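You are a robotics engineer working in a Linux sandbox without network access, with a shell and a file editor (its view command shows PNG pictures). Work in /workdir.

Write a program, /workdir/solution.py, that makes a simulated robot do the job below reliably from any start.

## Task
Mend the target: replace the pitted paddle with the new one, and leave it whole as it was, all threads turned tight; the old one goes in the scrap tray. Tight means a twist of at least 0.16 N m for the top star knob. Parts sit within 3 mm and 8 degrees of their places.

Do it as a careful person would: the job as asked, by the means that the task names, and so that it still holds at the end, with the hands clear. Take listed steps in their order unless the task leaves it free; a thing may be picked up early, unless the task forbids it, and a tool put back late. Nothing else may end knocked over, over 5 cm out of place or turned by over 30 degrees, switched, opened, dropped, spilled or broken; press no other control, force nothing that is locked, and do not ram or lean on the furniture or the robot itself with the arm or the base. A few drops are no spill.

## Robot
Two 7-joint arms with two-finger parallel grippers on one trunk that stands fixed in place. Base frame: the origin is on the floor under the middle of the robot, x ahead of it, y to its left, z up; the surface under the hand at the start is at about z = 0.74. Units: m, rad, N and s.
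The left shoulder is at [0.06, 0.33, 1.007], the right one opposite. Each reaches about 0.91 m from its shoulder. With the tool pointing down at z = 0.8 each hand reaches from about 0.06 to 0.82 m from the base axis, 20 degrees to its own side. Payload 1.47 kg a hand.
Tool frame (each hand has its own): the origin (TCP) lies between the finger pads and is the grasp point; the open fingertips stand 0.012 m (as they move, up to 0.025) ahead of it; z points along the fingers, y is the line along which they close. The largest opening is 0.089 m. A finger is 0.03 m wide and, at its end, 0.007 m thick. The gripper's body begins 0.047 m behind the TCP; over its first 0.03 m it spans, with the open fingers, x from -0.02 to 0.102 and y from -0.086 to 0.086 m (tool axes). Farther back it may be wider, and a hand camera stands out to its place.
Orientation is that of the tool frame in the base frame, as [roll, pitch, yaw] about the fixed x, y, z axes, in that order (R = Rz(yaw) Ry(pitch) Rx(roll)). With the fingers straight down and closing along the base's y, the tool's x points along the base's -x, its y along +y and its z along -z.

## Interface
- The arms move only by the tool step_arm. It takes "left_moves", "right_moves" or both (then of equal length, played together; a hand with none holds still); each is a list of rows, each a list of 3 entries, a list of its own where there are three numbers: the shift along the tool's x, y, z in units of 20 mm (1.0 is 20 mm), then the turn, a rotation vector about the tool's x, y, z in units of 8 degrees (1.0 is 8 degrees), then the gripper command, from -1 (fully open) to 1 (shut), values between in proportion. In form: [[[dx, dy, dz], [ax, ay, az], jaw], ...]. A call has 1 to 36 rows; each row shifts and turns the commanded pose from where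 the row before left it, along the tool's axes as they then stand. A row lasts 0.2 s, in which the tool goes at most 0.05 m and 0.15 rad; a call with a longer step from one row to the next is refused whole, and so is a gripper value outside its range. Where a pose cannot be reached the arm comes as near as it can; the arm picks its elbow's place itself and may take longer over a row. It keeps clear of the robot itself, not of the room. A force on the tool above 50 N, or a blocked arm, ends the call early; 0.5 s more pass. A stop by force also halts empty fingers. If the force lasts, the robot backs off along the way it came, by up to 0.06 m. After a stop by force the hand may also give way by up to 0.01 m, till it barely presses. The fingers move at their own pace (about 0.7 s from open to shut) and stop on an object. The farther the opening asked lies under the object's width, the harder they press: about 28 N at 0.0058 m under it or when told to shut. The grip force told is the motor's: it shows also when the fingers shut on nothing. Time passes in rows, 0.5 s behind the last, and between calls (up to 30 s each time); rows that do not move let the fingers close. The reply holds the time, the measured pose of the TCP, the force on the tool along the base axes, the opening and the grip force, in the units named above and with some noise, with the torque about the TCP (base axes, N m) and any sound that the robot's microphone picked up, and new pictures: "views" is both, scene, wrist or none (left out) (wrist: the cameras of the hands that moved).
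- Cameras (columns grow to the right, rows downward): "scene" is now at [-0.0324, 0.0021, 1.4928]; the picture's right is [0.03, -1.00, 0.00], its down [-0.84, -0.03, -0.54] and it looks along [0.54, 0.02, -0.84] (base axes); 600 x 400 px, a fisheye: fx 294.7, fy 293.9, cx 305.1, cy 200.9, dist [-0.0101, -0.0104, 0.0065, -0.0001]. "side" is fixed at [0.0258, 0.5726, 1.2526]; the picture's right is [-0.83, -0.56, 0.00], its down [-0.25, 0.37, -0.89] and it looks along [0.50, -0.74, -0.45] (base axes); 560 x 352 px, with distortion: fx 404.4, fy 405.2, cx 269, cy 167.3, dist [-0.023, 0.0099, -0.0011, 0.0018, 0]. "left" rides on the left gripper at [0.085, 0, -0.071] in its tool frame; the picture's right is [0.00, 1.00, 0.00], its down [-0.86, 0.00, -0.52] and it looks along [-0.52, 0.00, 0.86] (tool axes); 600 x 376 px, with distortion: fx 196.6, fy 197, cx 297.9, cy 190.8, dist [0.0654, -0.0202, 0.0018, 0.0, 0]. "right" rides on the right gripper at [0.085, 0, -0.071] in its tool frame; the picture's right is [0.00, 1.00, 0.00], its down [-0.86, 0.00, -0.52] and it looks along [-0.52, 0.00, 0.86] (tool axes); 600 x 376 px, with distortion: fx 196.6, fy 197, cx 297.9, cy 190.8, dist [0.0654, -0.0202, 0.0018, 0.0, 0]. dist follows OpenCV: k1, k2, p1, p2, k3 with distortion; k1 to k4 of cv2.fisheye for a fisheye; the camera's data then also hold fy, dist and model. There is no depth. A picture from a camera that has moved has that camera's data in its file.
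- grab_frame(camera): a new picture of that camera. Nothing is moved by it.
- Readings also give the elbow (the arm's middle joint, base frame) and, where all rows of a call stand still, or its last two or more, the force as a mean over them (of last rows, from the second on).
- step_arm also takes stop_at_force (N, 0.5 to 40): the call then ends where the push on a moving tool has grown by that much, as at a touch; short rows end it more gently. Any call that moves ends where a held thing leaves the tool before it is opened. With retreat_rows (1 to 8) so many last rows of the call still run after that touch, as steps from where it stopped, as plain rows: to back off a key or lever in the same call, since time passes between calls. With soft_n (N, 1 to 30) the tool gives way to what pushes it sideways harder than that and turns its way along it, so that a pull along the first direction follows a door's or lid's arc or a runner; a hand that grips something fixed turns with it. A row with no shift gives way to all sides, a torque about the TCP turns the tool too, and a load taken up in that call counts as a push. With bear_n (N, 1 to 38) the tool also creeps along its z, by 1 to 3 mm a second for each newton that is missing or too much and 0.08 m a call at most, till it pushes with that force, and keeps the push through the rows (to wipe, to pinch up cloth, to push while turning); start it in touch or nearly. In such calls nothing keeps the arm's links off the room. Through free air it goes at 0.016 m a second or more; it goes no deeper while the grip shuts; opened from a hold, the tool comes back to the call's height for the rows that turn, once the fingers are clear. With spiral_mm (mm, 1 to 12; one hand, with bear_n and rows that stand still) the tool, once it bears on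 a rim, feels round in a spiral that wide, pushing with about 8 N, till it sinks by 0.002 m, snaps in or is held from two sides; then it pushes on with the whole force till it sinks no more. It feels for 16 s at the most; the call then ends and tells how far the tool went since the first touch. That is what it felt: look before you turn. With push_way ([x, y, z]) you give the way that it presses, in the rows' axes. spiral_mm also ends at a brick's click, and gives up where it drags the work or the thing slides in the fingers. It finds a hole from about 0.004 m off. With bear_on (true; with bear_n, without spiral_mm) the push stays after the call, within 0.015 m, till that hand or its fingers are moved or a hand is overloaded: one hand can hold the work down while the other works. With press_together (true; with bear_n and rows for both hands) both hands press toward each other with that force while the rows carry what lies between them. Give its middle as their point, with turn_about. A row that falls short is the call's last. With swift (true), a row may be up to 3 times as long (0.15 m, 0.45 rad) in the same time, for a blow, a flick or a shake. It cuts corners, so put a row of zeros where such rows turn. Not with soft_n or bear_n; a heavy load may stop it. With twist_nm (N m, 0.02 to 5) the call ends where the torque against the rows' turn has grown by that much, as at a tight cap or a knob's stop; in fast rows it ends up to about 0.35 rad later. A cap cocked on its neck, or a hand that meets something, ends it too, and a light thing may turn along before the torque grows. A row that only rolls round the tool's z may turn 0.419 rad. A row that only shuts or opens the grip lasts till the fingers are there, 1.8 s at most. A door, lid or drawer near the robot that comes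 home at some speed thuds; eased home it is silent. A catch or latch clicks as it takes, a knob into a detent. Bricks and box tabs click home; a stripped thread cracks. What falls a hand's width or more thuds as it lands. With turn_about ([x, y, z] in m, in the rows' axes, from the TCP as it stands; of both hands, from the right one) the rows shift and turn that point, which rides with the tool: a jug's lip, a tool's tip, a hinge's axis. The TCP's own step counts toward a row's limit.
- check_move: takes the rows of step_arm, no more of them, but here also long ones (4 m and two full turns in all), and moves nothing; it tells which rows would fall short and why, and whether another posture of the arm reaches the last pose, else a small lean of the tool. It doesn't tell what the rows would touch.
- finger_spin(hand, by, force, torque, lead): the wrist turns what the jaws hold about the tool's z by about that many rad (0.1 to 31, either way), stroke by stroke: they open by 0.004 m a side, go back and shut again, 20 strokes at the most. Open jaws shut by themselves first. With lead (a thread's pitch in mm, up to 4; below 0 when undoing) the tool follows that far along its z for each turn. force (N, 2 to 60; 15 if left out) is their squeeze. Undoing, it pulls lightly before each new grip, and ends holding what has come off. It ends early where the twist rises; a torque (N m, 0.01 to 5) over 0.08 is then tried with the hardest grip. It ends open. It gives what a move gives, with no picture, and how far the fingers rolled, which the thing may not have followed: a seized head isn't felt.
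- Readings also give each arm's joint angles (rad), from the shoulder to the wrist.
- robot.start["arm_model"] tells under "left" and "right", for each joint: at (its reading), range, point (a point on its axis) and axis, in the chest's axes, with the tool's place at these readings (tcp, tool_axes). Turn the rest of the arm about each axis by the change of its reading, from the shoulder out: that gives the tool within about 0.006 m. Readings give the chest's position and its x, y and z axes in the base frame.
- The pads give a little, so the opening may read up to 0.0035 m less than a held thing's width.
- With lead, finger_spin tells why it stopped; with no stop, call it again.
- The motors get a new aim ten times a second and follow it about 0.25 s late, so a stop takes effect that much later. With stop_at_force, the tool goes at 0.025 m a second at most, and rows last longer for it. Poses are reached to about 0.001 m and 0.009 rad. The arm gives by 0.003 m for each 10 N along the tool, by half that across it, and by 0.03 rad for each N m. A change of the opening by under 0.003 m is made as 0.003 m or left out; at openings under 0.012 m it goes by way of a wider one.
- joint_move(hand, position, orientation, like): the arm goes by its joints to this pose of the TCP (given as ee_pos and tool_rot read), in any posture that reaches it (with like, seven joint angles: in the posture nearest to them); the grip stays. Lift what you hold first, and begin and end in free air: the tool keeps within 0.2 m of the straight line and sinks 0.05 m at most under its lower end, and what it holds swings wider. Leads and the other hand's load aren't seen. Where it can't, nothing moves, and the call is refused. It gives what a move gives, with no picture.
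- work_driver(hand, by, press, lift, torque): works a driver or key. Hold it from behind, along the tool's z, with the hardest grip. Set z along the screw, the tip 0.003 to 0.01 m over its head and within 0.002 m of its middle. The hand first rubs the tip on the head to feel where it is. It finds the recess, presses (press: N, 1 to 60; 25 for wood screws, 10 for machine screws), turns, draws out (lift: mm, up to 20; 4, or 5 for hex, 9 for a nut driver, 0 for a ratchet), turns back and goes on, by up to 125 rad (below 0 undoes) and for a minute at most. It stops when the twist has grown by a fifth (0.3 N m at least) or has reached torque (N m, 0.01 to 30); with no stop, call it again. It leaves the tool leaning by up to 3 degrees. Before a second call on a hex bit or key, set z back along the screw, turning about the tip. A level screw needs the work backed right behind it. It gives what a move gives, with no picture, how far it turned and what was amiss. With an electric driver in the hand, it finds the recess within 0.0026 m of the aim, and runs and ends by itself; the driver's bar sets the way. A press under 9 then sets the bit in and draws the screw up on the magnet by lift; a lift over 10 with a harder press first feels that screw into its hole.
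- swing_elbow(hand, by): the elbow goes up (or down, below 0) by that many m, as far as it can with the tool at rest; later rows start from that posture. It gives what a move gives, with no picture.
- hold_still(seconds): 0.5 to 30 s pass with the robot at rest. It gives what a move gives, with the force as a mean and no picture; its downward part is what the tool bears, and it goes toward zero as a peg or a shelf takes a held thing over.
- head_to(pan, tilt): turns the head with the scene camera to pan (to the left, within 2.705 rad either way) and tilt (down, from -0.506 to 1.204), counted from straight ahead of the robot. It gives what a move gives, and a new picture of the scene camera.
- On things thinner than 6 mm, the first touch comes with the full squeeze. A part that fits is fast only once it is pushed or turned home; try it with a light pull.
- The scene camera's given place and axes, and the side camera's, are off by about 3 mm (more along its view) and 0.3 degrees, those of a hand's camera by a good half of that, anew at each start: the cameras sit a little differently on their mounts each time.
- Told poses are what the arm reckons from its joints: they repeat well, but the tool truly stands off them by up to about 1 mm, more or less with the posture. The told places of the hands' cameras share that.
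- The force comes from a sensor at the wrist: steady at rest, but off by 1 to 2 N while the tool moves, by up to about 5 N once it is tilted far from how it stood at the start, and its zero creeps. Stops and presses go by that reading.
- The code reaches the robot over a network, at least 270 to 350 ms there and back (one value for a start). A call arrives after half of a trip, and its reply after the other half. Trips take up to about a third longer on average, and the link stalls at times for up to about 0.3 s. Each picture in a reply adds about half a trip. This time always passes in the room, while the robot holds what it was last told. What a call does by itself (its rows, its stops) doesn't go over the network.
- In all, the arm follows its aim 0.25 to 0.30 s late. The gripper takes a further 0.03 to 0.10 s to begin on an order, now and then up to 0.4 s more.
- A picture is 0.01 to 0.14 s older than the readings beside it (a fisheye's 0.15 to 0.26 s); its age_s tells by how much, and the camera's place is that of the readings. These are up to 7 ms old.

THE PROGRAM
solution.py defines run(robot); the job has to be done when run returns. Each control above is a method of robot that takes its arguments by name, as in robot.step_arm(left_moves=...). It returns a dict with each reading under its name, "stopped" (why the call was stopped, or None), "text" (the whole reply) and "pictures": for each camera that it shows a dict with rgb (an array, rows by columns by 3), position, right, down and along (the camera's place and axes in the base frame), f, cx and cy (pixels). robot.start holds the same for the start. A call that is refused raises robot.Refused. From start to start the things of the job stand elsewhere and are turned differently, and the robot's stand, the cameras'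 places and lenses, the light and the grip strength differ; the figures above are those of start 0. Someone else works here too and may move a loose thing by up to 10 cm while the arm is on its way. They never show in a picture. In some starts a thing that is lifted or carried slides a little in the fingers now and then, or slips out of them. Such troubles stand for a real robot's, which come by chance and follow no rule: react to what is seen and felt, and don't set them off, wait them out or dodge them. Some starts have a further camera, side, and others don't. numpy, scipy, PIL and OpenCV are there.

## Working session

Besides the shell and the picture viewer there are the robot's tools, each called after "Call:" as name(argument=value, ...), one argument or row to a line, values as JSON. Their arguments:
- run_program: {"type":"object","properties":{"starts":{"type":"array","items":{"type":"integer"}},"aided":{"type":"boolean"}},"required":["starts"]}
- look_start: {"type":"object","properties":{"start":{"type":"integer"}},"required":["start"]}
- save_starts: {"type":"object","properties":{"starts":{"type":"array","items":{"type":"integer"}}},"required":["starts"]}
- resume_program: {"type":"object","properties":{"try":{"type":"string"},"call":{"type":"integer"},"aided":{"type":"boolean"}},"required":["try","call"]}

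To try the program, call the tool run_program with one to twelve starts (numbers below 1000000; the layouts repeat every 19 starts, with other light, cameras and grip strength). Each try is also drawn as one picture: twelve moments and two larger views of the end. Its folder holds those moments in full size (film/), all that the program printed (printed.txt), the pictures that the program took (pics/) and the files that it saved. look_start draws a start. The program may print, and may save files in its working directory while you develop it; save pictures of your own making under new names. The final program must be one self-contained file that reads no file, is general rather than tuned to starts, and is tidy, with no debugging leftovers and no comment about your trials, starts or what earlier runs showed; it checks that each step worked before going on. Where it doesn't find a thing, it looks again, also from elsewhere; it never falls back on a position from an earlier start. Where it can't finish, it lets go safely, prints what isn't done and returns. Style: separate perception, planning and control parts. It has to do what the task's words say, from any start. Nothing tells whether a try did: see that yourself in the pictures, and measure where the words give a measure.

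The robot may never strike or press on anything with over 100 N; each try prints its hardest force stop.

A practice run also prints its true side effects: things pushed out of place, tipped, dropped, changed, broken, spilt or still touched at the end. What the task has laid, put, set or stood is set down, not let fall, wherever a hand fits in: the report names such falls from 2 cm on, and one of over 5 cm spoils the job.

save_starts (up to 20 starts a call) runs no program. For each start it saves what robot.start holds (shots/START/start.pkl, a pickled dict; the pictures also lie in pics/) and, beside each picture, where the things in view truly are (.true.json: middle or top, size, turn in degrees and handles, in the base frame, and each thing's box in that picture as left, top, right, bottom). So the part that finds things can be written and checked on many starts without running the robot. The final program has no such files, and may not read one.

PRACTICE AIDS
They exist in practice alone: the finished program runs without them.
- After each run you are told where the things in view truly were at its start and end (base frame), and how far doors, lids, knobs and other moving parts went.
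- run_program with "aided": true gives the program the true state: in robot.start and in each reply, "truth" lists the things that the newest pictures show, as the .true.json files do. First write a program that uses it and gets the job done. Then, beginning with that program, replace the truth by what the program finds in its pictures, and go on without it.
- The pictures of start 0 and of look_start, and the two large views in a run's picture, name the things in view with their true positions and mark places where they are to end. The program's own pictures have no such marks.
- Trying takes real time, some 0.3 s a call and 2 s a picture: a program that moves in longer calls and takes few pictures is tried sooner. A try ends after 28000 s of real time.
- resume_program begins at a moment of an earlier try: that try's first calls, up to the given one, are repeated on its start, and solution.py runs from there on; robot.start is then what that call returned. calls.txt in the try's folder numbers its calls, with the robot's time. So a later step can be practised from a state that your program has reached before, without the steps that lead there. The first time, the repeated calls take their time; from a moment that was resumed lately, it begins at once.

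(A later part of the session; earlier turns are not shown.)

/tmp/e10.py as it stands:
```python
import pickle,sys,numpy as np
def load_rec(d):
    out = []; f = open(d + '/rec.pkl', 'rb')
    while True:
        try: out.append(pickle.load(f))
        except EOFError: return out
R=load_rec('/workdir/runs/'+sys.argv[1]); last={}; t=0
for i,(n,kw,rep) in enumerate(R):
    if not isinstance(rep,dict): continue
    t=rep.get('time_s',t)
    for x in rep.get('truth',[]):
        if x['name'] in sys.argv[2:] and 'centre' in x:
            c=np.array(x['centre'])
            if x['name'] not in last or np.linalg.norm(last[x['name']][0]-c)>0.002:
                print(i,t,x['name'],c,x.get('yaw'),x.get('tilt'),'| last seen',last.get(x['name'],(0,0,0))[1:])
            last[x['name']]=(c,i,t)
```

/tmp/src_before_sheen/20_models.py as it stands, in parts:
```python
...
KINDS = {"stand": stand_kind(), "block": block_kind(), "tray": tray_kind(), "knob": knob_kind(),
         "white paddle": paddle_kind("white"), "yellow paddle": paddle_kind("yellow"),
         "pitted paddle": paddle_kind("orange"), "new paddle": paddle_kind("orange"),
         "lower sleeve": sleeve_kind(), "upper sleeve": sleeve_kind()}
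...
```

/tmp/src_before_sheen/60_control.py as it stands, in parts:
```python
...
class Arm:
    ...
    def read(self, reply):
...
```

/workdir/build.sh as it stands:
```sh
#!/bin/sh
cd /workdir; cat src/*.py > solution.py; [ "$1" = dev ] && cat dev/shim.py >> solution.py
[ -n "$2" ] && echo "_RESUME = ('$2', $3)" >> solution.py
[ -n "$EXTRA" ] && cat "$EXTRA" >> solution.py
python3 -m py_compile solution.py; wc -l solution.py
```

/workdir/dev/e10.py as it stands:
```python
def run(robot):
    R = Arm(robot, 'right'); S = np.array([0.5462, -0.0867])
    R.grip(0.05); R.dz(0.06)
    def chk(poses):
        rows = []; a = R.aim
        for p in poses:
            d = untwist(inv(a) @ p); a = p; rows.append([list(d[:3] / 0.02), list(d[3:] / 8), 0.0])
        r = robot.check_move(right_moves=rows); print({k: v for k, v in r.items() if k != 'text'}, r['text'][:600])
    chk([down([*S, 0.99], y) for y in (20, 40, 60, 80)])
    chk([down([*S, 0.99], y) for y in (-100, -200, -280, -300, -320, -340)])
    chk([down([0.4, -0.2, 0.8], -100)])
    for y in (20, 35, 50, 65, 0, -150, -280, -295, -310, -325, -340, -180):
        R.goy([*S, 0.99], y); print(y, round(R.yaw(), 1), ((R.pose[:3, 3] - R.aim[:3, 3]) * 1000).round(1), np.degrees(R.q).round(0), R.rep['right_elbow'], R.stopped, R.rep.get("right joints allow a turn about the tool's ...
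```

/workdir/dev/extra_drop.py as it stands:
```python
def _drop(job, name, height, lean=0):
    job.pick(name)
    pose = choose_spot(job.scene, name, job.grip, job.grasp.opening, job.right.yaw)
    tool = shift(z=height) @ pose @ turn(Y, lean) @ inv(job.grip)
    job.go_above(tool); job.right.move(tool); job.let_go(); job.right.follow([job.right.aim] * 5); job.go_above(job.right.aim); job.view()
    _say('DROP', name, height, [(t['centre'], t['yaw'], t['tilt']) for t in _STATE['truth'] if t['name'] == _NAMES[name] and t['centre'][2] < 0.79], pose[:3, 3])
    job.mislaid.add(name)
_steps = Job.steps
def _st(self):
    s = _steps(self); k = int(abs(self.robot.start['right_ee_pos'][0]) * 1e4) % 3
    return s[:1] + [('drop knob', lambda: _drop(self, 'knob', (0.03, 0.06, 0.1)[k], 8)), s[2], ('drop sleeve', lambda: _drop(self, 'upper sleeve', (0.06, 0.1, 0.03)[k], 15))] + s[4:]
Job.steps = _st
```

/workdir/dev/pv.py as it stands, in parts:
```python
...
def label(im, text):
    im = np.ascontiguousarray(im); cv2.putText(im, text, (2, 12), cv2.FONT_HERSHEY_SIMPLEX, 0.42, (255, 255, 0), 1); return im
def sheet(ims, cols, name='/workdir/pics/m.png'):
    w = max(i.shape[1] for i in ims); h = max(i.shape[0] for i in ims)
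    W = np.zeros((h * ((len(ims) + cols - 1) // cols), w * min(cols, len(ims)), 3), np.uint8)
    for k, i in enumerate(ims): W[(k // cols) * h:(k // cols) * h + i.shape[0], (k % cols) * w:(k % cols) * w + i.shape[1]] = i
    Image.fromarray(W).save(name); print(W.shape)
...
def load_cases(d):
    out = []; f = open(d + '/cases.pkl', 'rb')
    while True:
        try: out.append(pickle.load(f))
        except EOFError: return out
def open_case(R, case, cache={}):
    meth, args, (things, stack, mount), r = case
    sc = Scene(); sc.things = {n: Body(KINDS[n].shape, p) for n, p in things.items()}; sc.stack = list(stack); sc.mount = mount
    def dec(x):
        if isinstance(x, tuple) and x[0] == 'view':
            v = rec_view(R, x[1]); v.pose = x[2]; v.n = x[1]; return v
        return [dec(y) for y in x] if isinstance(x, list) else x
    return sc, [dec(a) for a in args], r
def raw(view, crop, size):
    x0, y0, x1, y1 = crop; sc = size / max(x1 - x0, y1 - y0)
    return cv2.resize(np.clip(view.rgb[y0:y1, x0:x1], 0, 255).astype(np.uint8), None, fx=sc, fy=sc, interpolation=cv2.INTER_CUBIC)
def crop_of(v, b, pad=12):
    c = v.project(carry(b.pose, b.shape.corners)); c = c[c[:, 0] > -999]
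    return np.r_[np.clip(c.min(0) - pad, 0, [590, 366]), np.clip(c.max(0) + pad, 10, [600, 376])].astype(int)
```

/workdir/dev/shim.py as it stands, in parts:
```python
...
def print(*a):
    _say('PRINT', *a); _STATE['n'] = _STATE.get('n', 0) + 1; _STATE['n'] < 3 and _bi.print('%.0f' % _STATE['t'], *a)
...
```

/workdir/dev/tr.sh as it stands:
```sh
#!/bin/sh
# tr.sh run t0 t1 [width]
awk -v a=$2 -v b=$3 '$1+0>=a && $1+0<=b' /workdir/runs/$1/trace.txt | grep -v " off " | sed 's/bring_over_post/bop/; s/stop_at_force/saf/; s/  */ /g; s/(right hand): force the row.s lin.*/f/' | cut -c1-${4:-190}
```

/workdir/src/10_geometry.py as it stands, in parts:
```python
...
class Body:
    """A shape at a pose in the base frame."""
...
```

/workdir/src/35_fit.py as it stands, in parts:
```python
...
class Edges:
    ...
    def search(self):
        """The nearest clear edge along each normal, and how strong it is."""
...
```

```bash
cd /workdir; for s in 134 139 141; do echo == $s; grep -E "PRINT|CRASH" runs/043_start$s/trace.txt; done; python3 /tmp/e10.py 043_start134 "top star knob" | sed -n '1,40p' | awk '$2>380' | head -4;  dev/tr.sh 043_start134 445 470 165; echo; dev/tr.sh 043_start139 410 432 165 | head; python3 dev/offstat.py | grep ^043
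```

```text
== 134
 464.9 PRINT Trying to screw the knob on tight: the fingers did not get hold of the knob
== 139
 428.3 PRINT Trying to put back the sleeve: the upper sleeve is not where it was
== 141
 431.4 PRINT Trying to put back the yellow paddle: the part slipped out of the fingers
205 460.9 top star knob [0.54  0.003 0.754] 61.0 0 | last seen (204, 458.4)
222 529.1 top star knob [0.54  0.002 0.774] 60.0 1 | last seen (221, 527.2)
223 531.4 top star knob [0.54  0.002 0.964] 60.0 1 | last seen (222, 529.1)
224 533.2 top star knob [ 0.394 -0.056  0.964] 69.0 1 | last seen (223, 531.4)
 446.6 #194 put_on.slide_on.seek_hole r 5 {'bear_n': 4, 'spiral_mm': 1.5} [ 0.3923 -0.0561 0.9069] F [-0.4, 0.4, 1.2] Tz 0.0 w 0.02 the right tool went since the fir
 447.9 #195 put_on.slide_on.feel r 1 {'saf': 3} [ 0.3924 -0.056 0.9069] F [-0.1, 0.0, 0.8] Tz 0.0 w 0.02 STOP 1 f
 447.9 refine stand 1 0.98 at [ 0.392 -0.057 0.74 ] err [ 0.4 -1.2 0. ] yaw -19.0/-19 tilt 0.0/0
 449.9 #197 leave.let_go.grip r 1 [ 0.3924 -0.056 0.9068] F [-0.3, -0.1, 0.5] Tz 0.0 w 0.0383 
 451.4 #198 put_on.leave.move r 3 [ 0.389 -0.0546 0.9569] F [-0.1, -0.1, 0.1] Tz -0.01 w 0.0383 
 453.0 #199 leave.go_above.travel r 3 [ 0.3891 -0.0549 0.9853] F [0.0, -0.1, 0.3] Tz -0.01 w 0.0383 
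 453.0 refine yellow paddle 1 0.96 at [ 0.393 -0.057 0.885] err [ 1. -1.4 1.1] yaw -19.1/-19 tilt 0.5/3
 453.0 ===== put back the yellow paddle True
 453.0 grasp knob back 0.062 cost 0.0 open 0.052 [0. 0. 0.0217] yaw -210 room 0.0127
 455.6 #201 close_on.go_above.travel r 4 [0.4928 0.035 0.9842] F [-0.3, 0.0, 0.2] Tz 0.0 w 0.0513 
 455.6 refine stand 1 0.98 at [ 0.392 -0.058 0.74 ] err [-0.2 -1.7 -0. ] yaw -19.1/-19 tilt 0.0/0
 455.6 refine knob 1 1.00 at [0.492 0.035 0.754] err [-0.6 -1.9 0.1] yaw 1.1/60 tilt 1.1/0
 455.6 grasp knob back 0.062 cost 0.0 open 0.052 [0. 0. 0.0217] yaw -209 room 0.0133
 458.4 #203 close_on.hover.move r 5 [0.4927 0.0349 0.8351] F [-0.1, -0.3, 0.2] Tz 0.0 w 0.0513 
 458.4 refine knob 2 0.94 at [0.492 0.035 0.754] err [-0.6 -1.6 0. ] yaw 0.8/60 tilt 0.9/0
 458.4 grasp knob clutter 0.0219 back 0.062 cost 0.0 open 0.052 [0. 0. 0.0217] yaw -209 room 0.0131
 460.9 #205 close_on.hover.move r 1 [0.4923 0.0357 0.8149] F [-0.2, -0.1, 0.1] Tz 0.0 w 0.0513 
 463.4 #206 close_on.reach_for.feel r 8 {'saf': 4} [0.4922 0.0357 0.7758] F [-0.2, -0.3, 0.4] Tz 0.0 w 0.0513 
 464.9 #207 close_on.reach_for.grip r 1 [0.4919 0.0356 0.7753] F [-0.3, -0.1, 0.4] Tz 0.0 w 0.0 
 464.9 PRINT Trying to screw the knob on tight: the fingers did not get hold of the knob
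 466.4 #208 recover.grip r 1 [0.4919 0.0356 0.7753] F [-0.3, -0.2, 0.6] Tz 0.0 w 0.0513 

 415.6 #172 put_on.slide_on.seek_hole r 5 {'bear_n': 7, 'spiral_mm': 1.5} [ 0.4746 -0.1954 0.8652] F [-3.5, 0.6, 6.1] Tz -0.09 w 0.0198 the right tool went since the
 417.0 #173 put_on.slide_on.feel r 1 {'saf': 3} [ 0.4748 -0.1959 0.8653] F [1.2, 0.2, 0.0] Tz 0.0 w 0.0198 STOP 1 f
 417.0 refine stand 1 0.95 at [ 0.474 -0.197 0.74 ] err [-0.1 -0.3 0.2] yaw -100.5/-100 tilt 0.0/0
 419.3 #175 leave.let_go.grip r 1 [ 0.4745 -0.1958 0.8653] F [0.2, 0.0, -0.1] Tz 0.0 w 0.0384 
 420.9 #176 put_on.leave.move r 3 [ 0.4759 -0.1936 0.9142] F [0.0, -0.2, -0.2] Tz 0.0 w 0.0384 
 422.6 #177 leave.go_above.travel r 4 [ 0.4761 -0.1933 0.9832] F [0.1, -0.5, -0.1] Tz 0.0 w 0.0384 
 422.6 refine new paddle 1 0.97 at [ 0.474 -0.197 0.838] err [0.2 0.5 2.5] yaw 80.1/80 tilt 1.4/177
 422.6 ===== put on the new paddle True
 422.6 grasp upper sleeve back 0.184 cost 0.0 open 0.036 [0. 0. 0.0223] yaw -104 room 0.0088
 425.3 #179 close_on.go_above.travel r 4 [ 0.3611 -0.1051 0.9825] F [-0.2, -0.3, 0.3] Tz 0.01 w 0.0352 
043_start130 seeks 0 maxF 5.0 z drop 7.8 regrip off 0.8 travel off max 1.4 med 0.7
043_start131 seeks 2 maxF 3.9 z drop 6.9 regrip off 0.6 travel off max 3.1 med 0.5
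043_start132 seeks 2 maxF 4.7 z drop 6.3 regrip off 0.7 travel off max 2.4 med 0.5
043_start133 seeks 3 maxF 6.3 z drop 7.0 regrip off 1.0 travel off max 2.1 med 0.6
043_start134 seeks 2 maxF 4.5 z drop 5.9 regrip off 1.1 travel off max 1.7 med 0.6
043_start135 seeks 3 maxF 3.4 z drop 7.6 regrip off 1.7 travel off max 2.8 med 0.8
043_start136 seeks 1 maxF 2.4 z drop 9.4 regrip off 0.6 travel off max 1.4 med 0.5
043_start137 seeks 3 maxF 4.3 z drop 6.3 regrip off 1.0 travel off max 3.7 med 0.8
043_start138 seeks 2 maxF 3.5 z drop 8.0 regrip off 0.7 travel off max 2.3 med 0.6
043_start139 seeks 5 maxF 3.4 z drop 8.2 regrip off 0.5 travel off max 4.7 med 0.6
043_start140 seeks 3 maxF 3.7 z drop 7.2 regrip off 0.5 travel off max 2.4 med 0.6
043_start141 seeks 2 maxF 3.2 z drop 7.1 regrip off 0.6 travel off max 3.8 med 0.6
```

```bash
cd /workdir && python3 /tmp/e10.py 043_start139 "brass sleeve" | awk '$2>400 && $2<450' | grep -v 0.813 | tail -6; dev/tr.sh 043_start139 425 470 165 | awk '!(/refine/ && $6+0<0.6)' | head -20; echo; dev/tr.sh 043_start141 420 440 185 | head -14; grep -B3 -A3 "off " runs/043_start139/trace.txt | awk '/ off /{split($0,a,"] \\["); gsub(/[\[\]]/,"",a[2]); n=split(a[2],v," "); if (sqrt(v[1]^2+v[2]^2+v[3]^2)>3 && prev ~ /travel/) print prev "\n" $0} {prev=$0}' | cut -c1-150
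```

```text
184 437.6 brass sleeve [ 0.396 -0.066  0.751] -90.0 0 | last seen (184, 437.6)
185 441.6 brass sleeve [ 0.396 -0.066  0.751] -90.0 0 | last seen (185, 441.6)
186 441.6 brass sleeve [ 0.396 -0.066  0.751] -90.0 0 | last seen (186, 441.6)
187 444.0 brass sleeve [ 0.396 -0.066  0.751] -90.0 0 | last seen (187, 444.0)
188 445.2 brass sleeve [ 0.396 -0.066  0.751] -90.0 0 | last seen (188, 445.2)
189 445.2 brass sleeve [ 0.396 -0.066  0.751] -90.0 0 | last seen (189, 445.2)
 425.3 #179 close_on.go_above.travel r 4 [ 0.3611 -0.1051 0.9825] F [-0.2, -0.3, 0.3] Tz 0.01 w 0.0352 
 425.3 refine upper sleeve 1 0.99 at [ 0.36 -0.108 0.751] err [-0.4 -1.7 0.1] yaw -89.0/-91 tilt 2.4/0
 425.3 grasp upper sleeve back 0.186 cost 0.0 open 0.036 [0. 0. 0.0223] yaw -104 room 0.0088
 428.3 #181 close_on.hover.move r 6 [ 0.3615 -0.1067 0.831 ] F [0.0, -0.1, -0.2] Tz 0.01 w 0.0352 
 428.3 PRINT Trying to put back the sleeve: the upper sleeve is not where it was
 430.4 #183 recover.grip r 1 [ 0.3616 -0.1078 0.831 ] F [0.4, -0.5, 0.2] Tz 0.0 w 0.0352 
 437.6 #184 rise.<genexpr>.feel r 31 {'saf': 6} [ 0.3622 -0.1069 0.9825] F [-0.3, -0.1, -0.3] Tz -0.01 w 0.0352 
 441.6 #185 look_near.view_from.travel r 15 [ 0.3807 -0.1743 0.9829] F [0.6, -0.2, -0.3] Tz -0.01 w 0.0352 
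 444.0 #187 look_near.view_from.travel r 4 [ 0.3431 -0.0387 0.9825] F [0.2, -0.2, -0.3] Tz 0.01 w 0.0352 
 445.2 #188 look_near.view_from.travel r 1 [ 0.3394 -0.0416 0.9844] F [-0.2, -0.3, 0.1] Tz 0.0 w 0.0352 
 445.2 refine new paddle 2 0.97 at [ 0.474 -0.198 0.837] err [ 0. -0.2 -0.2] yaw 80.2/80 tilt 2.2/177
 445.2 refine upper sleeve 2 0.98 at [ 0.396 -0.066 0.751] err [0.5 0. 0. ] yaw 140.0/-90 tilt 3.9/0
 445.2 refine upper sleeve 2 0.98 at [ 0.396 -0.066 0.751] err [0.4 0.1 0.1] yaw 170.1/-90 tilt 3.8/0
 445.2 refine upper sleeve 2 0.65 at [ 0.396 -0.066 0.749] err [ 0.3 -0.3 -1.9] yaw 26.6/-90 tilt 84.2/0
 445.2 refine upper sleeve 2 0.74 at [ 0.397 -0.066 0.749] err [ 0.6 -0.4 -1.9] yaw 65.7/-90 tilt 82.8/0
 445.2 refine upper sleeve 2 0.99 at [ 0.396 -0.066 0.751] err [0.4 0.1 0. ] yaw 1.1/-90 tilt 3.7/0
 445.2 refine upper sleeve 2 0.63 at [ 0.396 -0.066 0.749] err [ 0.1 0.4 -1.9] yaw 6.1/-90 tilt 84.9/0
 445.2 refine upper sleeve 2 0.70 at [ 0.396 -0.066 0.749] err [ 0. 0.1 -1.8] yaw 42.4/-90 tilt 82.4/0
 445.2 refine upper sleeve 2 0.72 at [ 0.396 -0.066 0.749] err [ 0.5 -0.4 -1.9] yaw 63.4/-90 tilt 83.5/0
 445.2 refine upper sleeve 2 0.67 at [ 0.397 -0.066 0.749] err [ 0.8 -0.3 -1.9] yaw 65.5/-90 tilt 84.2/0

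 421.2 #168 close_on.hover.move r 5 [ 0.6104 -0.0849 0.836 ] F [0.8, 0.0, 0.5] Tz -0.02 w 0.0389 
 421.2 refine yellow paddle 2 0.96 at [ 0.611 -0.097 0.754] err [0.5 0. 1. ] yaw -90.0/-90 tilt 8.9/7
 421.2 grasp yellow paddle clutter 0.0600 back 0.046 cost 0.0 open 0.038 [0. 0. 0.0223] yaw -270 room 0.0088
 423.7 #170 close_on.hover.move r 1 [ 0.6113 -0.0877 0.8153] F [0.3, -0.2, 0.4] Tz -0.01 w 0.0389 
 426.3 #171 close_on.reach_for.feel r 8 {'saf': 4} [ 0.6107 -0.0935 0.7759] F [0.4, 0.2, 0.7] Tz -0.01 w 0.0389 
 427.9 #172 close_on.reach_for.grip r 1 [ 0.6108 -0.0935 0.7762] F [0.5, 0.1, 0.8] Tz -0.01 w 0.02 
 429.9 #173 rise.<genexpr>.feel r 5 {'saf': 5} [ 0.6109 -0.0932 0.7957] F [0.0, -0.1, -0.6] Tz -0.02 w 0.02 
 431.4 #174 lift.go_above.travel r 7 [ 0.6098 -0.0937 0.9098] F [0.3, -0.3, -0.3] Tz -0.01 w 0.0 STOP 4 (right hand): the held thing left the tool; the commanded pose is now the measure
 431.4 PRINT Trying to put back the yellow paddle: the part slipped out of the fingers
 432.8 #175 abandon.let_go.grip r 1 [ 0.6096 -0.094 0.9098] F [0.5, -0.5, 0.4] Tz 0.0 w 0.038 
 433.9 #176 recover.grip r 1 [ 0.6096 -0.0941 0.9098] F [0.4, -0.4, 0.4] Tz 0.0 w 0.038 
 438.2 #177 rise.<genexpr>.feel r 16 {'saf': 6} [ 0.6095 -0.0936 0.9853] F [0.4, -0.2, 0.0] Tz -0.01 w 0.038 
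 425.3 #179 close_on.go_above.travel r 4  [ 0.3611 -0.1051  0.9825] F [-0.2, -0.3, 0.3] Tz 0.01 w 0.0352 
 425.3       off [ 0.1 -0.3  1. ] [ 1.7  1.1 -2.5]
 444.0 #187 look_near.view_from.travel r 4  [ 0.3431 -0.0387  0.9825] F [0.2, -0.2, -0.3] Tz 0.01 w 0.0352 
 444.0       off [0.4 0.1 0.9] [ 3.5  1.9 -2.5]
```

```bash
cd /workdir && python3 - <<'E'
s=open('dev/extra_drop.py').read()
a=s.index("    return s[:1] + [('drop knob'"); b=s.index("Job.steps = _st")
s=s[:a]+"    return s[:3] + [('drop sleeve', lambda: _drop(self, 'upper sleeve', (0.06, 0.12, 0.04)[k], 25))] + s[4:]\n"+s[b:]
open('dev/extra_sleeve.py','w').write(s)
E
EXTRA=dev/extra_sleeve.py ./build.sh dev
```

```text
2134 solution.py
```

Call:
run_program(
  starts=[24,36,142,143,144,145],
  aided=true,
)

```text
start 24: the program ran to its end; ended at 689 s after 278 calls; force stops 0; side effects: none; picture: runs/044_start24/film.png
truly, at the start (base frame, m): target stand middle [0.621, -0.069, 0.826], turned -98.0 degrees; white paddle middle [0.615, -0.109, 0.789], turned -98.0 degrees; brass sleeve middle [0.621, -0.069, 0.813], turned -98.0 degrees; new paddle middle [0.453, -0.145, 0.759], turned 136.0 degrees; brass sleeve middle [0.621, -0.069, 0.861], turned -98.0 degrees; yellow paddle middle [0.615, -0.109, 0.884], turned -98.0 degrees; top star knob middle [0.621, -0.069, 0.914], turned -98.0 degrees; pitted paddle middle [0.626, -0.029, 0.836], turned 82.0 degrees; scrap tray top [0.485, 0.14, 0.744], turned -90.0 degrees; scrap tray middle [0.485, 0.14, 0.755], turned -90.0 degrees; wooden peg block middle [0.49, -0.27, 0.765], turned -90.0 degrees
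truly, at the end (base frame, m): target stand middle [0.621, -0.069, 0.826], turned -98.0 degrees; white paddle middle [0.615, -0.109, 0.789], turned -97.0 degrees; brass sleeve middle [0.621, -0.069, 0.813], turned -97.0 degrees; new paddle middle [0.625, -0.029, 0.836], turned 83.0 degrees; brass sleeve middle [0.62, -0.069, 0.861], turned -149.0 degrees; yellow paddle middle [0.615, -0.109, 0.884], turned -97.0 degrees; top star knob middle [0.621, -0.069, 0.914], turned -176.0 degrees; pitted paddle middle [0.483, 0.143, 0.763], turned 48.0 degrees; scrap tray top [0.485, 0.144, 0.744], turned -89.0 degrees; patch pack middle [0.395, -0.43, 0.749], turned -86.0 degrees; mop box middle [0.495, -0.43, 0.748], turned -86.0 degrees; wooden peg block middle [0.49, -0.27, 0.765], turned -90.0 degrees; mailer left inner wall middle [0.43, -0.558, 0.741], turned to 0.0 degrees (shut 90.0, open 0.0); mailer left wall top middle [0.43, -0.59, 0.741], turned to 0.0 degrees (shut 90.0, open 0.0); mailer left front ear middle [0.346, -0.63, 0.741], turned to -0.0 degrees (shut 90.0, open 0.0)
truly, parts that move: mailer left inner wall turns from 90 (shut) to 0 (open) degrees: 0 at the start, 0 to 0 on the way, 0 at the end; mailer left wall top turns from 90 (shut) to 0 (open) degrees: 0 at the start, 0 to 0 on the way, 0 at the end; mailer left front ear turns from 90 (shut) to 0 (open) degrees: -0 at the start, -0 to -0 on the way, -0 at the end; mailer left back ear turns from 90 (shut) to 0 (open) degrees: 0 at the start, 0 to 0 on the way, 0 at the end; mailer left lid wing turns from 90 (shut) to 0 (open) degrees: 0 at the start, 0 to 0 on the way, 0 at the end
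391 Trying to put back the sleeve: the upper sleeve lay awkwardly and has to be picked up anew

start 36: the program ran to its end; ended at 693 s after 279 calls; force stops 0; side effects: none; picture: runs/044_start36/film.png
truly, at the start (base frame, m): target stand middle [0.47, -0.083, 0.826], turned -70.0 degrees; white paddle middle [0.484, -0.121, 0.789], turned -70.0 degrees; brass sleeve middle [0.47, -0.083, 0.813], turned -70.0 degrees; new paddle middle [0.332, -0.106, 0.759], turned 151.0 degrees; brass sleeve middle [0.47, -0.082, 0.861], turned -70.0 degrees; yellow paddle middle [0.484, -0.12, 0.884], turned -70.0 degrees; top star knob middle [0.47, -0.083, 0.914], turned -70.0 degrees; pitted paddle middle [0.457, -0.044, 0.837], turned 110.0 degrees; scrap tray top [0.385, 0.14, 0.744], turned -90.0 degrees; scrap tray middle [0.385, 0.14, 0.755], turned -90.0 degrees; wooden peg block middle [0.39, -0.27, 0.765], turned -90.0 degrees
truly, at the end (base frame, m): target stand middle [0.47, -0.083, 0.826], turned -70.0 degrees; white paddle middle [0.484, -0.12, 0.789], turned -70.0 degrees; brass sleeve middle [0.47, -0.082, 0.813], turned -70.0 degrees; new paddle middle [0.457, -0.044, 0.836], turned 109.0 degrees; brass sleeve middle [0.47, -0.082, 0.861], turned 67.0 degrees; yellow paddle middle [0.484, -0.121, 0.884], turned -70.0 degrees; top star knob middle [0.47, -0.083, 0.914], turned -97.0 degrees; pitted paddle middle [0.386, 0.139, 0.763], turned 56.0 degrees; scrap tray top [0.385, 0.141, 0.744], turned -90.0 degrees; patch pack middle [0.295, -0.43, 0.749], turned -86.0 degrees; mop box middle [0.395, -0.43, 0.748], turned -86.0 degrees; wooden peg block middle [0.39, -0.27, 0.765], turned -90.0 degrees; mailer left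 inner wall middle [0.33, -0.558, 0.741], turned to 0.0 degrees (shut 90.0, open 0.0); mailer left wall top middle [0.33, -0.59, 0.741], turned to 0.0 degrees (shut 90.0, open 0.0); mailer left outer wall middle [0.33, -0.622, 0.741], turned to -0.0 degrees (shut 90.0, open 0.0)
truly, parts that move: mailer left inner wall turns from 90 (shut) to 0 (open) degrees: 0 at the start, 0 to 0 on the way, 0 at the end; mailer left wall top turns from 90 (shut) to 0 (open) degrees: 0 at the start, 0 to 0 on the way, 0 at the end; mailer left outer wall turns from 90 (shut) to 0 (open) degrees: -0 at the start, -0 to -0 on the way, -0 at the end; mailer left lid wing turns from 90 (shut) to 0 (open) degrees: 0 at the start, 0 to 0 on the way, 0 at the end; mailer left back ear turns from 90 (shut) to 0 (open) degrees: 0 at the start, 0 to 0 on the way, 0 at the end
426 Trying to put back the sleeve: the upper sleeve lay awkwardly and has to be picked up anew

start 142: the program ran to its end; ended at 768 s after 301 calls; force stops 0; side effects: none; picture: runs/044_start142/film.png
truly, at the start (base frame, m): target stand middle [0.488, -0.082, 0.826], turned -72.0 degrees; white paddle middle [0.501, -0.12, 0.789], turned -72.0 degrees; brass sleeve middle [0.488, -0.082, 0.813], turned -72.0 degrees; new paddle middle [0.443, -0.276, 0.773], turned 179.0 degrees; brass sleeve middle [0.488, -0.081, 0.861], turned -72.0 degrees; yellow paddle middle [0.501, -0.12, 0.884], turned -72.0 degrees; top star knob middle [0.488, -0.082, 0.914], turned -72.0 degrees; pitted paddle middle [0.476, -0.043, 0.836], turned 108.0 degrees; scrap tray top [0.435, 0.14, 0.744], turned -90.0 degrees; scrap tray middle [0.435, 0.14, 0.755], turned -90.0 degrees; wooden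 peg block middle [0.42, -0.284, 0.765], turned -106.0 degrees
truly, at the end (base frame, m): target stand middle [0.488, -0.082, 0.826], turned -72.0 degrees; white paddle middle [0.501, -0.12, 0.789], turned -72.0 degrees; brass sleeve middle [0.488, -0.081, 0.813], turned -72.0 degrees; new paddle middle [0.477, -0.043, 0.836], turned 107.0 degrees; brass sleeve middle [0.488, -0.081, 0.861], turned -7.0 degrees; yellow paddle middle [0.501, -0.12, 0.884], turned -71.0 degrees; top star knob middle [0.488, -0.082, 0.914], turned -67.0 degrees; pitted paddle middle [0.434, 0.143, 0.763], turned 52.0 degrees; scrap tray top [0.435, 0.14, 0.744], turned -90.0 degrees; patch pack middle [0.345, -0.43, 0.749], turned -86.0 degrees; wooden peg block middle [0.42, -0.285, 0.765], turned -106.0 degrees; mop box middle [0.445, -0.43, 0.748], turned -86.0 degrees; mailer left inner wall middle [0.38, -0.558, 0.741], turned to 0.0 degrees (shut 90.0, open 0.0); mailer left wall top middle [0.38, -0.59, 0.741], turned to 0.0 degrees (shut 90.0, open 0.0); mailer left outer wall middle [0.38, -0.622, 0.741], turned to -0.0 degrees (shut 90.0, open 0.0); mailer left front ear middle [0.296, -0.63, 0.741], turned to -0.0 degrees (shut 90.0, open 0.0)
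truly, parts that move: mailer left inner wall turns from 90 (shut) to 0 (open) degrees: 0 at the start, 0 to 0 on the way, 0 at the end; mailer left wall top turns from 90 (shut) to 0 (open) degrees: 0 at the start, 0 to 0 on the way, 0 at the end; mailer left outer wall turns from 90 (shut) to 0 (open) degrees: -0 at the start, -0 to -0 on the way, -0 at the end; mailer left front ear turns from 90 (shut) to 0 (open) degrees: -0 at the start, -0 to -0 on the way, -0 at the end; mailer left lid wing turns from 90 (shut) to 0 (open) degrees: 0 at the start, 0 to 0 on the way, 0 at the end; mailer left back ear turns from 90 (shut) to 0 (open) degrees: 0 at the start, 0 to 0 on the way, 0 at the end
245 Trying to put the pitted paddle in the scrap tray: the right arm did not get where it was sent
401 Trying to put back the sleeve: the upper sleeve is not where it was

start 143: the program ran to its end; ended at 665 s after 264 calls; force stops 0; side effects: none; picture: runs/044_start143/film.png
truly, at the start (base frame, m): target stand middle [0.628, -0.038, 0.826], turned -87.0 degrees; white paddle middle [0.63, -0.078, 0.789], turned -87.0 degrees; brass sleeve middle [0.628, -0.038, 0.813], turned -87.0 degrees; new paddle middle [0.487, -0.199, 0.765], turned 147.0 degrees; brass sleeve middle [0.628, -0.038, 0.861], turned -87.0 degrees; yellow paddle middle [0.63, -0.078, 0.884], turned -87.0 degrees; top star knob middle [0.628, -0.038, 0.914], turned -87.0 degrees; pitted paddle middle [0.626, 0.002, 0.837], turned 93.0 degrees; scrap tray top [0.535, 0.19, 0.744], turned -90.0 degrees; wooden peg block middle [0.558, -0.235, 0.765], turned -75.0 degrees; scrap tray middle [0.535, 0.19, 0.755], turned -90.0 degrees; patch pack middle [0.445,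 -0.38, 0.749], turned -86.0 degrees
truly, at the end (base frame, m): target stand middle [0.628, -0.038, 0.826], turned -87.0 degrees; white paddle middle [0.63, -0.078, 0.789], turned -87.0 degrees; brass sleeve middle [0.628, -0.038, 0.813], turned -87.0 degrees; new paddle middle [0.626, 0.002, 0.836], turned 92.0 degrees; brass sleeve middle [0.627, -0.038, 0.861], turned -54.0 degrees; yellow paddle middle [0.629, -0.078, 0.884], turned -88.0 degrees; top star knob middle [0.628, -0.038, 0.914], turned -71.0 degrees; pitted paddle middle [0.536, 0.188, 0.763], turned 48.0 degrees; scrap tray top [0.535, 0.19, 0.744], turned -90.0 degrees; patch pack middle [0.445, -0.38, 0.749], turned -86.0 degrees; mop box middle [0.545, -0.38, 0.748], turned -86.0 degrees; mailer left inner wall middle [0.48, -0.508, 0.741], turned to 0.0 degrees (shut 90.0, open 0.0); mailer left front ear middle [0.396, -0.58, 0.741], turned to -0.0 degrees (shut 90.0, open 0.0); mailer left wall top middle [0.48, -0.54, 0.741], turned to 0.0 degrees (shut 90.0, open 0.0); wooden peg block middle [0.558, -0.235, 0.765], turned -75.0 degrees; mailer left outer wall middle [0.48, -0.572, 0.741], turned to -0.0 degrees (shut 90.0, open 0.0)
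truly, parts that move: mailer left inner wall turns from 90 (shut) to 0 (open) degrees: 0 at the start, 0 to 0 on the way, 0 at the end; mailer left front ear turns from 90 (shut) to 0 (open) degrees: -0 at the start, -0 to -0 on the way, -0 at the end; mailer left wall top turns from 90 (shut) to 0 (open) degrees: 0 at the start, 0 to 0 on the way, 0 at the end; mailer left outer wall turns from 90 (shut) to 0 (open) degrees: -0 at the start, -0 to -0 on the way, -0 at the end; mailer left back ear turns from 90 (shut) to 0 (open) degrees: 0 at the start, 0 to 0 on the way, 0 at the end
389 Trying to put back the sleeve: the upper sleeve lay awkwardly and has to be picked up anew

start 144: the program ran to its end; ended at 709 s after 286 calls; force stops 0; side effects: none; picture: runs/044_start144/film.png
truly, at the start (base frame, m): target stand middle [0.622, -0.082, 0.826], turned -98.0 degrees; white paddle middle [0.616, -0.122, 0.789], turned -98.0 degrees; brass sleeve middle [0.622, -0.082, 0.813], turned -98.0 degrees; new paddle middle [0.478, -0.295, 0.765], turned -166.0 degrees; brass sleeve middle [0.622, -0.082, 0.861], turned -98.0 degrees; yellow paddle middle [0.616, -0.122, 0.884], turned -98.0 degrees; top star knob middle [0.622, -0.082, 0.914], turned -98.0 degrees; pitted paddle middle [0.627, -0.042, 0.836], turned 82.0 degrees; scrap tray top [0.535, 0.14, 0.744], turned -90.0 degrees; scrap tray middle [0.535, 0.14, 0.755], turned -90.0 degrees
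truly, at the end (base frame, m): target stand middle [0.622, -0.082, 0.826], turned -97.0 degrees; white paddle middle [0.616, -0.122, 0.789], turned -97.0 degrees; brass sleeve middle [0.622, -0.082, 0.813], turned -97.0 degrees; new paddle middle [0.628, -0.042, 0.836], turned 81.0 degrees; brass sleeve middle [0.622, -0.082, 0.861], turned 65.0 degrees; yellow paddle middle [0.617, -0.122, 0.884], turned -97.0 degrees; top star knob middle [0.622, -0.082, 0.914], turned -105.0 degrees; pitted paddle middle [0.537, 0.143, 0.763], turned 45.0 degrees; scrap tray top [0.535, 0.144, 0.744], turned -90.0 degrees; patch pack middle [0.445, -0.43, 0.749], turned -86.0 degrees; mop box middle [0.545, -0.43, 0.748], turned -86.0 degrees; mailer left inner wall middle [0.48, -0.558, 0.741], turned to 0.0 degrees (shut 90.0, open 0.0)
truly, parts that move: mailer left inner wall turns from 90 (shut) to 0 (open) degrees: 0 at the start, 0 to 0 on the way, 0 at the end; mailer left wall top turns from 90 (shut) to 0 (open) degrees: 0 at the start, 0 to 0 on the way, 0 at the end; mailer left back ear turns from 90 (shut) to 0 (open) degrees: 0 at the start, 0 to 0 on the way, 0 at the end; mailer left outer wall turns from 90 (shut) to 0 (open) degrees: -0 at the start, -0 to -0 on the way, -0 at the end
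415 Trying to put back the sleeve: the upper sleeve lay awkwardly and has to be picked up anew
457 Trying to put back the sleeve: the upper sleeve lay awkwardly and has to be picked up anew

start 145: the program ran to its end; ended at 609 s after 238 calls; force stops 0; side effects: none; picture: runs/044_start145/film.png
truly, at the start (base frame, m): target stand middle [0.532, -0.103, 0.826], turned -55.0 degrees; white paddle middle [0.555, -0.136, 0.789], turned -55.0 degrees; brass sleeve middle [0.532, -0.103, 0.813], turned -55.0 degrees; new paddle middle [0.453, -0.315, 0.773], turned -105.0 degrees; brass sleeve middle [0.532, -0.102, 0.861], turned -55.0 degrees; yellow paddle middle [0.555, -0.136, 0.884], turned -55.0 degrees; top star knob middle [0.532, -0.103, 0.914], turned -55.0 degrees; pitted paddle middle [0.509, -0.07, 0.836], turned 125.0 degrees; scrap tray top [0.535, 0.14, 0.744], turned -90.0 degrees; scrap tray middle [0.535, 0.14, 0.755], turned -90.0 degrees; wooden peg block middle [0.51, -0.311, 0.765], turned -90.0 degrees; patch pack middle [0.445, -0.43, 0.749], turned -86.0 degrees
truly, at the end (base frame, m): target stand middle [0.532, -0.103, 0.826], turned -55.0 degrees; white paddle middle [0.555, -0.136, 0.789], turned -55.0 degrees; brass sleeve middle [0.532, -0.103, 0.813], turned -55.0 degrees; new paddle middle [0.508, -0.07, 0.836], turned 126.0 degrees; brass sleeve middle [0.532, -0.102, 0.861], turned 123.0 degrees; yellow paddle middle [0.555, -0.136, 0.884], turned -55.0 degrees; top star knob middle [0.532, -0.103, 0.914], turned -114.0 degrees; pitted paddle middle [0.537, 0.142, 0.763], turned 45.0 degrees; scrap tray top [0.535, 0.141, 0.744], turned -90.0 degrees; patch pack middle [0.445, -0.43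, 0.749], turned -86.0 degrees; wooden peg block middle [0.51, -0.311, 0.765], turned -90.0 degrees; mop box middle [0.545, -0.43, 0.748], turned -86.0 degrees; mailer left inner wall middle [0.48, -0.558, 0.741], turned to 0.0 degrees (shut 90.0, open 0.0)
truly, parts that move: mailer left inner wall turns from 90 (shut) to 0 (open) degrees: 0 at the start, 0 to 0 on the way, 0 at the end; mailer left wall top turns from 90 (shut) to 0 (open) degrees: 0 at the start, 0 to 0 on the way, 0 at the end; mailer left back ear turns from 90 (shut) to 0 (open) degrees: 0 at the start, 0 to 0 on the way, 0 at the end; mailer left outer wall turns from 90 (shut) to 0 (open) degrees: -0 at the start, -0 to -0 on the way, -0 at the end
```

```bash
cd /workdir; grep -E "PRINT|DROP" runs/044_start142/trace.txt | cut -c1-200; awk '$1+0>=228 && $1+0<=262' runs/044_start142/trace.txt | sed 's/  */ /g' | cut -c1-200 | head -30; dev/tr.sh 044_start142 385 402 170 | tail -12
```

```text
 242.0 DROP upper sleeve 0.04 [([0.669, 0.084, 0.748], 142.0, 90)] [ 0.6   -0.024  0.751]
 244.8 PRINT Trying to put the pitted paddle in the scrap tray: the right arm did not get where it was sent
 401.1 PRINT Trying to put back the sleeve: the upper sleeve is not where it was
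 471.6 PRINT Trying to put back the sleeve: the right arm did not get where it was sent
 502.2 PRINT Trying to put back the sleeve: the upper sleeve is not where it was
 231.1 #90 rise.<genexpr>.feel r 14 {'stop_at_force': 5} [ 0.4888 -0.0806 0.9492] F [-0.2, 0.0, -0.4] Tz 0.0 w 0.0179 
 231.1 off [ 0.1 -0. 0.1] [-0.4 -0.3 -0.1]
 232.6 #91 lift.go_above.travel r 3 [ 0.4891 -0.0805 0.9856] F [0.1, 0.3, -0.3] Tz 0.0 w 0.0179 
 232.6 off [ 0.1 -0. 0.1] [-0.1 -0.2 0.6]
 234.7 #92 _drop.go_above.travel r 5 [ 0.6041 -0.0324 0.9849] F [-0.2, 0.1, -0.7] Tz -0.01 w 0.0179 
 234.7 off [-0.1 -0.3 -0.2] [-0.6 -0.3 -0.1]
 236.4 #93 _drop.move r 4 [ 0.6054 -0.0324 0.8115] F [0.1, 0.0, -0.4] Tz 0.0 w 0.0179 
 236.4 off [ 0. -0.3 -0.2] [ 0.7 -0.2 0.3]
 238.0 #94 _drop.let_go.grip r 1 [ 0.6046 -0.0324 0.8108] F [0.3, 0.3, -0.2] Tz 0.02 w 0.0361 
 238.0 off [-0.1 -0.2 -0. ] [-0.1 -0.2 -0.4]
 239.9 #95 _drop r 5 [ 0.6046 -0.0323 0.8108] F [0.3, 0.5, -0.3] Tz 0.03 w 0.0361 
 239.9 off [-0.1 -0.2 -0. ] [-0.1 -0.1 -0.4]
 242.0 #96 _drop.go_above.travel r 6 [ 0.6047 -0.0327 0.9851] F [-0.3, 0.3, -0.5] Tz -0.01 w 0.0361 
 242.0 off [-0.1 -0.2 -0. ] [-0. -0.5 0.1]
 242.0 DROP upper sleeve 0.04 [([0.669, 0.084, 0.748], 142.0, 90)] [ 0.6 -0.024 0.751]
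 242.0 ===== drop sleeve True
 244.8 #98 look_near.view_from.travel r 36 [ 0.6041 -0.0414 0.9846] F [0.0, 0.1, -0.4] Tz 0.01 w 0.0361 right hand out of reach, approached as far as the arm can: row 6 (row 6: the arm is stretched; s
 244.8 off [0. 0. 0.] [0. 0. 0.]
 244.8 PRINT Trying to put the pitted paddle in the scrap tray: the right arm did not get where it was sent
 252.1 #99 recover.unwind.feel r 32 {'stop_at_force': 6} [ 0.5329 -0.1214 1.0994] F [-0.1, 0.1, -0.5] Tz -0.01 w 0.0361 
 252.1 off [ 0. -0. 0.1] [-0.2 -0.3 -0.6]
 257.6 #100 recover.unwind.reposture r 0 [ 0.3195 -0.3602 1.0996] F [-0.1, 0.4, -0.2] Tz 0.0 w 0.0361 
 260.5 #101 look_near.view_from.travel r 10 [ 0.6122 -0.0935 0.9847] F [0.2, -0.4, -0.3] Tz 0.0 w 0.0361 
 260.5 off [0.1 0.2 0.1] [-0.1 -0.3 -0.3]
 388.4 #160 recover.unwind.reposture r 0 [ 0.3196 -0.3598 1.0999] F [-0.1, 0.4, -0.2] Tz -0.01 w 0.02 
 388.4 grasp upper sleeve back 0.008 cost 0.7 open 0.036 [-0.0221 0.0001 -0.0105] yaw -306 room 0.0021
 396.5 #161 close_on.go_above.travel r 36 [0.6074 0.0393 0.9846] F [-0.3, -0.1, -0.4] Tz 0.0 w 0.0361 
 396.5 refine stand 1 1.00 at [ 0.489 -0.08 0.74 ] err [1.2 1.6 0. ] yaw -71.5/-72 tilt 0.0/0
 396.5 refine upper sleeve 1 0.94 at [0.669 0.084 0.749] err [0.3 0.5 1.1] yaw 66.2/142 tilt 89.4/90
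 396.5 grasp upper sleeve back 0.006 cost 0.0 open 0.036 [-0.022 0.0001 -0.0104] yaw -306 room 0.0021
 398.9 #163 hover.go_above.travel r 4 [0.6449 0.0521 0.9856] F [-0.3, 0.1, 0.2] Tz -0.03 w 0.0361 
 401.1 #164 close_on.hover.move r 6 [0.646 0.0513 0.8223] F [-0.2, -0.1, -0.3] Tz -0.01 w 0.0361 
 401.1 refine upper sleeve 2 0.35 at [0.669 0.085 0.749] err [ 65.4 -61.3 1.1] yaw 49.3/142 tilt 85.9/90
 401.1 refine upper sleeve 2 0.38 at [0.669 0.084 0.749] err [ 65.4 -61.5 1.1] yaw 58.6/142 tilt 89.0/90
 401.1 refine upper sleeve 2 0.35 at [0.669 0.085 0.749] err [ 65.4 -61.3 1.1] yaw 49.3/142 tilt 85.9/90
 401.1 PRINT Trying to put back the sleeve: the upper sleeve is not where it was
```

```bash
cd /workdir && cat > /tmp/e12.py <<'E'
import pickle,sys,glob,re,numpy as np
def load_rec(d):
    out = []; f = open(d + '/rec.pkl', 'rb')
    while True:
        try: out.append(pickle.load(f))
        except EOFError: return out
for d in sorted(glob.glob('/workdir/runs/0[34][0-9]_start*')):
    try: T=open(d+'/trace.txt').read()
    except: continue
    m=re.search(r'([\d.]+) ===== screw the knob on tight True',T)
    if not m: continue
    after=T[m.end():]
    if 'true_up' not in after: continue
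    t0=float(m.group(1)); R=load_rec(d); seq=[]; t=0
    for n,kw,rep in R:
        if not isinstance(rep,dict): continue
        t=rep.get('time_s',t)
        if t<t0: continue
        tr={x['name']:x.get('yaw') for x in rep.get('truth',[]) if x['name'] in ('top star knob','yellow paddle','new paddle','white paddle','target stand')}
        if len(tr)==5:
            k=tuple(tr[n] for n in ('top star knob','yellow paddle','new paddle','white paddle','target stand'))
            if not seq or k!=seq[-1]: seq.append(k)
    if seq: print(d[-12:],seq[0],'->',seq[-1])
E
python3 /tmp/e12.py
```

```text
/040_start14 (-152.0, -104.0, -159.0, -98.0, -96.0) -> (-152.0, -93.0, -159.0, -98.0, -96.0)
s/040_start5 (153.0, -75.0, 136.0, -99.0, -98.0) -> (153.0, -100.0, 136.0, -99.0, -98.0)
s/040_start7 (-56.0, -104.0, -100.0, -106.0, -106.0) -> (-56.0, -105.0, -100.0, -106.0, -106.0)
/041_start12 (-3.0, -65.0, -105.0, -62.0, -62.0) -> (-3.0, -63.0, -105.0, -62.0, -62.0)
s/041_start4 (-178.0, -91.0, -43.0, -93.0, -94.0) -> (-178.0, -92.0, -43.0, -93.0, -94.0)
/042_start36 (53.0, -71.0, 122.0, -70.0, -70.0) -> (53.0, -71.0, 110.0, -70.0, -70.0)
```

```bash
cd /workdir && cat > /tmp/e13.py <<'E'
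import pickle,sys,glob,re,numpy as np,collections
def load_rec(d):
    out = []; f = open(d + '/rec.pkl', 'rb')
    while True:
        try: out.append(pickle.load(f))
        except EOFError: return out
rows=collections.defaultdict(list)
for d in sorted(glob.glob('/workdir/runs/03[012]_start*')+glob.glob('/workdir/runs/04[34]_start*')):
    try: R=load_rec(d)
    except: continue
    seq=[x for n,kw,rep in R if isinstance(rep,dict) for x in rep.get('truth',[]) if x['name']=='new paddle' and 'tilt' in x]
    if seq: rows[int(d.split('start')[1])%19].append((seq[0]['tilt'],seq[-1]['tilt']))
for k in sorted(rows): print(k,rows[k])
print(seq[0],seq[-1])
E
python3 /tmp/e13.py; cat shots/0/pics/*right.true.json 2>/dev/null | head -c 1500; ls shots | head -30
```

```text
0 [(90, 1), (90, 1)]
1 [(93, 178), (93, 179), (93, 179)]
2 [(7, 1), (7, 1), (7, 1)]
3 [(7, 3), (7, 1), (7, 2)]
4 [(7, 1), (7, 1), (7, 3), (7, 1)]
5 [(7, 1), (7, 1), (7, 1)]
6 [(90, 90), (90, 178), (90, 178)]
7 [(7, 2), (7, 1)]
8 [(7, 1), (7, 2)]
9 [(7, 2), (7, 1), (7, 1)]
10 [(4, 1), (4, 1)]
11 [(4, 1), (4, 2)]
12 [(7, 7), (7, 1), (7, 1)]
13 [(7, 1)]
14 [(90, 1)]
15 [(7, 179)]
16 [(90, 1), (90, 2)]
17 [(7, 1), (7, 1), (7, 1), (7, 1)]
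18 [(7, 1), (7, 1)]
{'name': 'new paddle', 'centre': [0.332, -0.106, 0.759], 'size': [0.1, 0.02, 0.045], 'yaw': 151.0, 'tilt': 7, 'foot_top_z': [0.731, 0.787]} {'name': 'new paddle', 'centre': [0.457, -0.044, 0.836], 'size': [0.1, 0.02, 0.045], 'yaw': 109.0, 'tilt': 1, 'foot_top_z': [0.813, 0.86]}
{"time_s": 0.0, "things": [{"name": "target stand", "centre": [0.546, -0.087, 0.826], "size": [0.15, 0.12, 0.172], "yaw": -110.0, "tilt": 0, "foot_top_z": [0.74, 0.912], "box": [309, 169, 377, 216]}, {"name": "white paddle", "centre": [0.532, -0.125, 0.789], "size": [0.1, 0.02, 0.045], "yaw": -110.0, "tilt": 0, "foot_top_z": [0.766, 0.812], "box": [312, 192, 349, 209]}, {"name": "brass sleeve", "centre": [0.546, -0.087, 0.813], "size": [0.018, 0.018, 0.022], "yaw": -110.0, "tilt": 0, "foot_top_z": [0.802, 0.824], "box": [342, 204, 350, 212]}, {"name": "new paddle", "centre": [0.398, -0.357, 0.746], "size": [0.1, 0.02, 0.045], "yaw": 168.0, "tilt": 90, "foot_top_z": [0.731, 0.761], "box": [228, 122, 248, 165]}, {"name": "brass sleeve", "centre": [0.546, -0.086, 0.861], "size": [0.018, 0.018, 0.022], "yaw": -110.0, "tilt": 0, "foot_top_z": [0.85, 0.872], "box": [346, 216, 355, 225]}, {"name": "yellow paddle", "centre": [0.532, -0.125, 0.884], "size": [0.1, 0.02, 0.045], "yaw": -110.0, "tilt": 3, "foot_top_z": [0.859, 0.908], "box": [316, 213, 360, 236]}, {"name": "top star knob", "centre": [0.546, -0.087, 0.914], "size": [0.034, 0.034, 0.028], "yaw": -110.0, "tilt": 0, "foot_top_z": [0.9, 0.928], "box": [349, 232, 368, 250]}, {"name": "pitted paddle", "centre": [0.56, -0.049, 0.837], "size": [0.1, 0.02, 0.045], "yaw": 70.0, "tilt": 1, "foot_top_z": [0.813, 0.86], "box": [343, 209, 382, 230]}, {"name": "scrap tray", "top": [0.485, 0.14, 0.744], "size": [0.154, 0.184], "yaw": -900
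1
10
11
12
13
14
15
16
17
18
2
3
4
5
6
7
8
9
```

```bash
cd /workdir && cat > /tmp/e14.py <<'E'
exec(open('/workdir/dev/pv.py').read())
ims=[]
for d in ('043_start133','043_start134','043_start139'):
    R=load_rec('/workdir/runs/'+d); C=load_cases('/workdir/runs/'+d); seen=set(); row=[]
    for c in C:
        if c[1][0]!='new paddle': continue
        sc,args,r=open_case(R,c)
        v=args[1] if c[0]=='grip_on' else args[2][-1]
        if v.n in seen or r[1]<0.7: continue
        p=args[2]@r[0] if c[0]=='grip_on' else r[0]
        if np.linalg.norm(v.eye-p[:3,3])>0.215: continue
        seen.add(v.n); b=Body(KINDS['new paddle'].shape,p)
        T=[t for t in v.truth if t['name']=='new paddle']
        row.append(label(raw(v,crop_of(v,b,6),260),'%s #%d tilt %s'%(d[-3:],v.n,T[0]['tilt'] if T else '?')))
    row=[row[i] for i in np.linspace(0,len(row)-1,5).round().astype(int)]
    ims+=row
sheet(ims,5)
E
python3 /tmp/e14.py
```

```text
(780, 715, 3)
```

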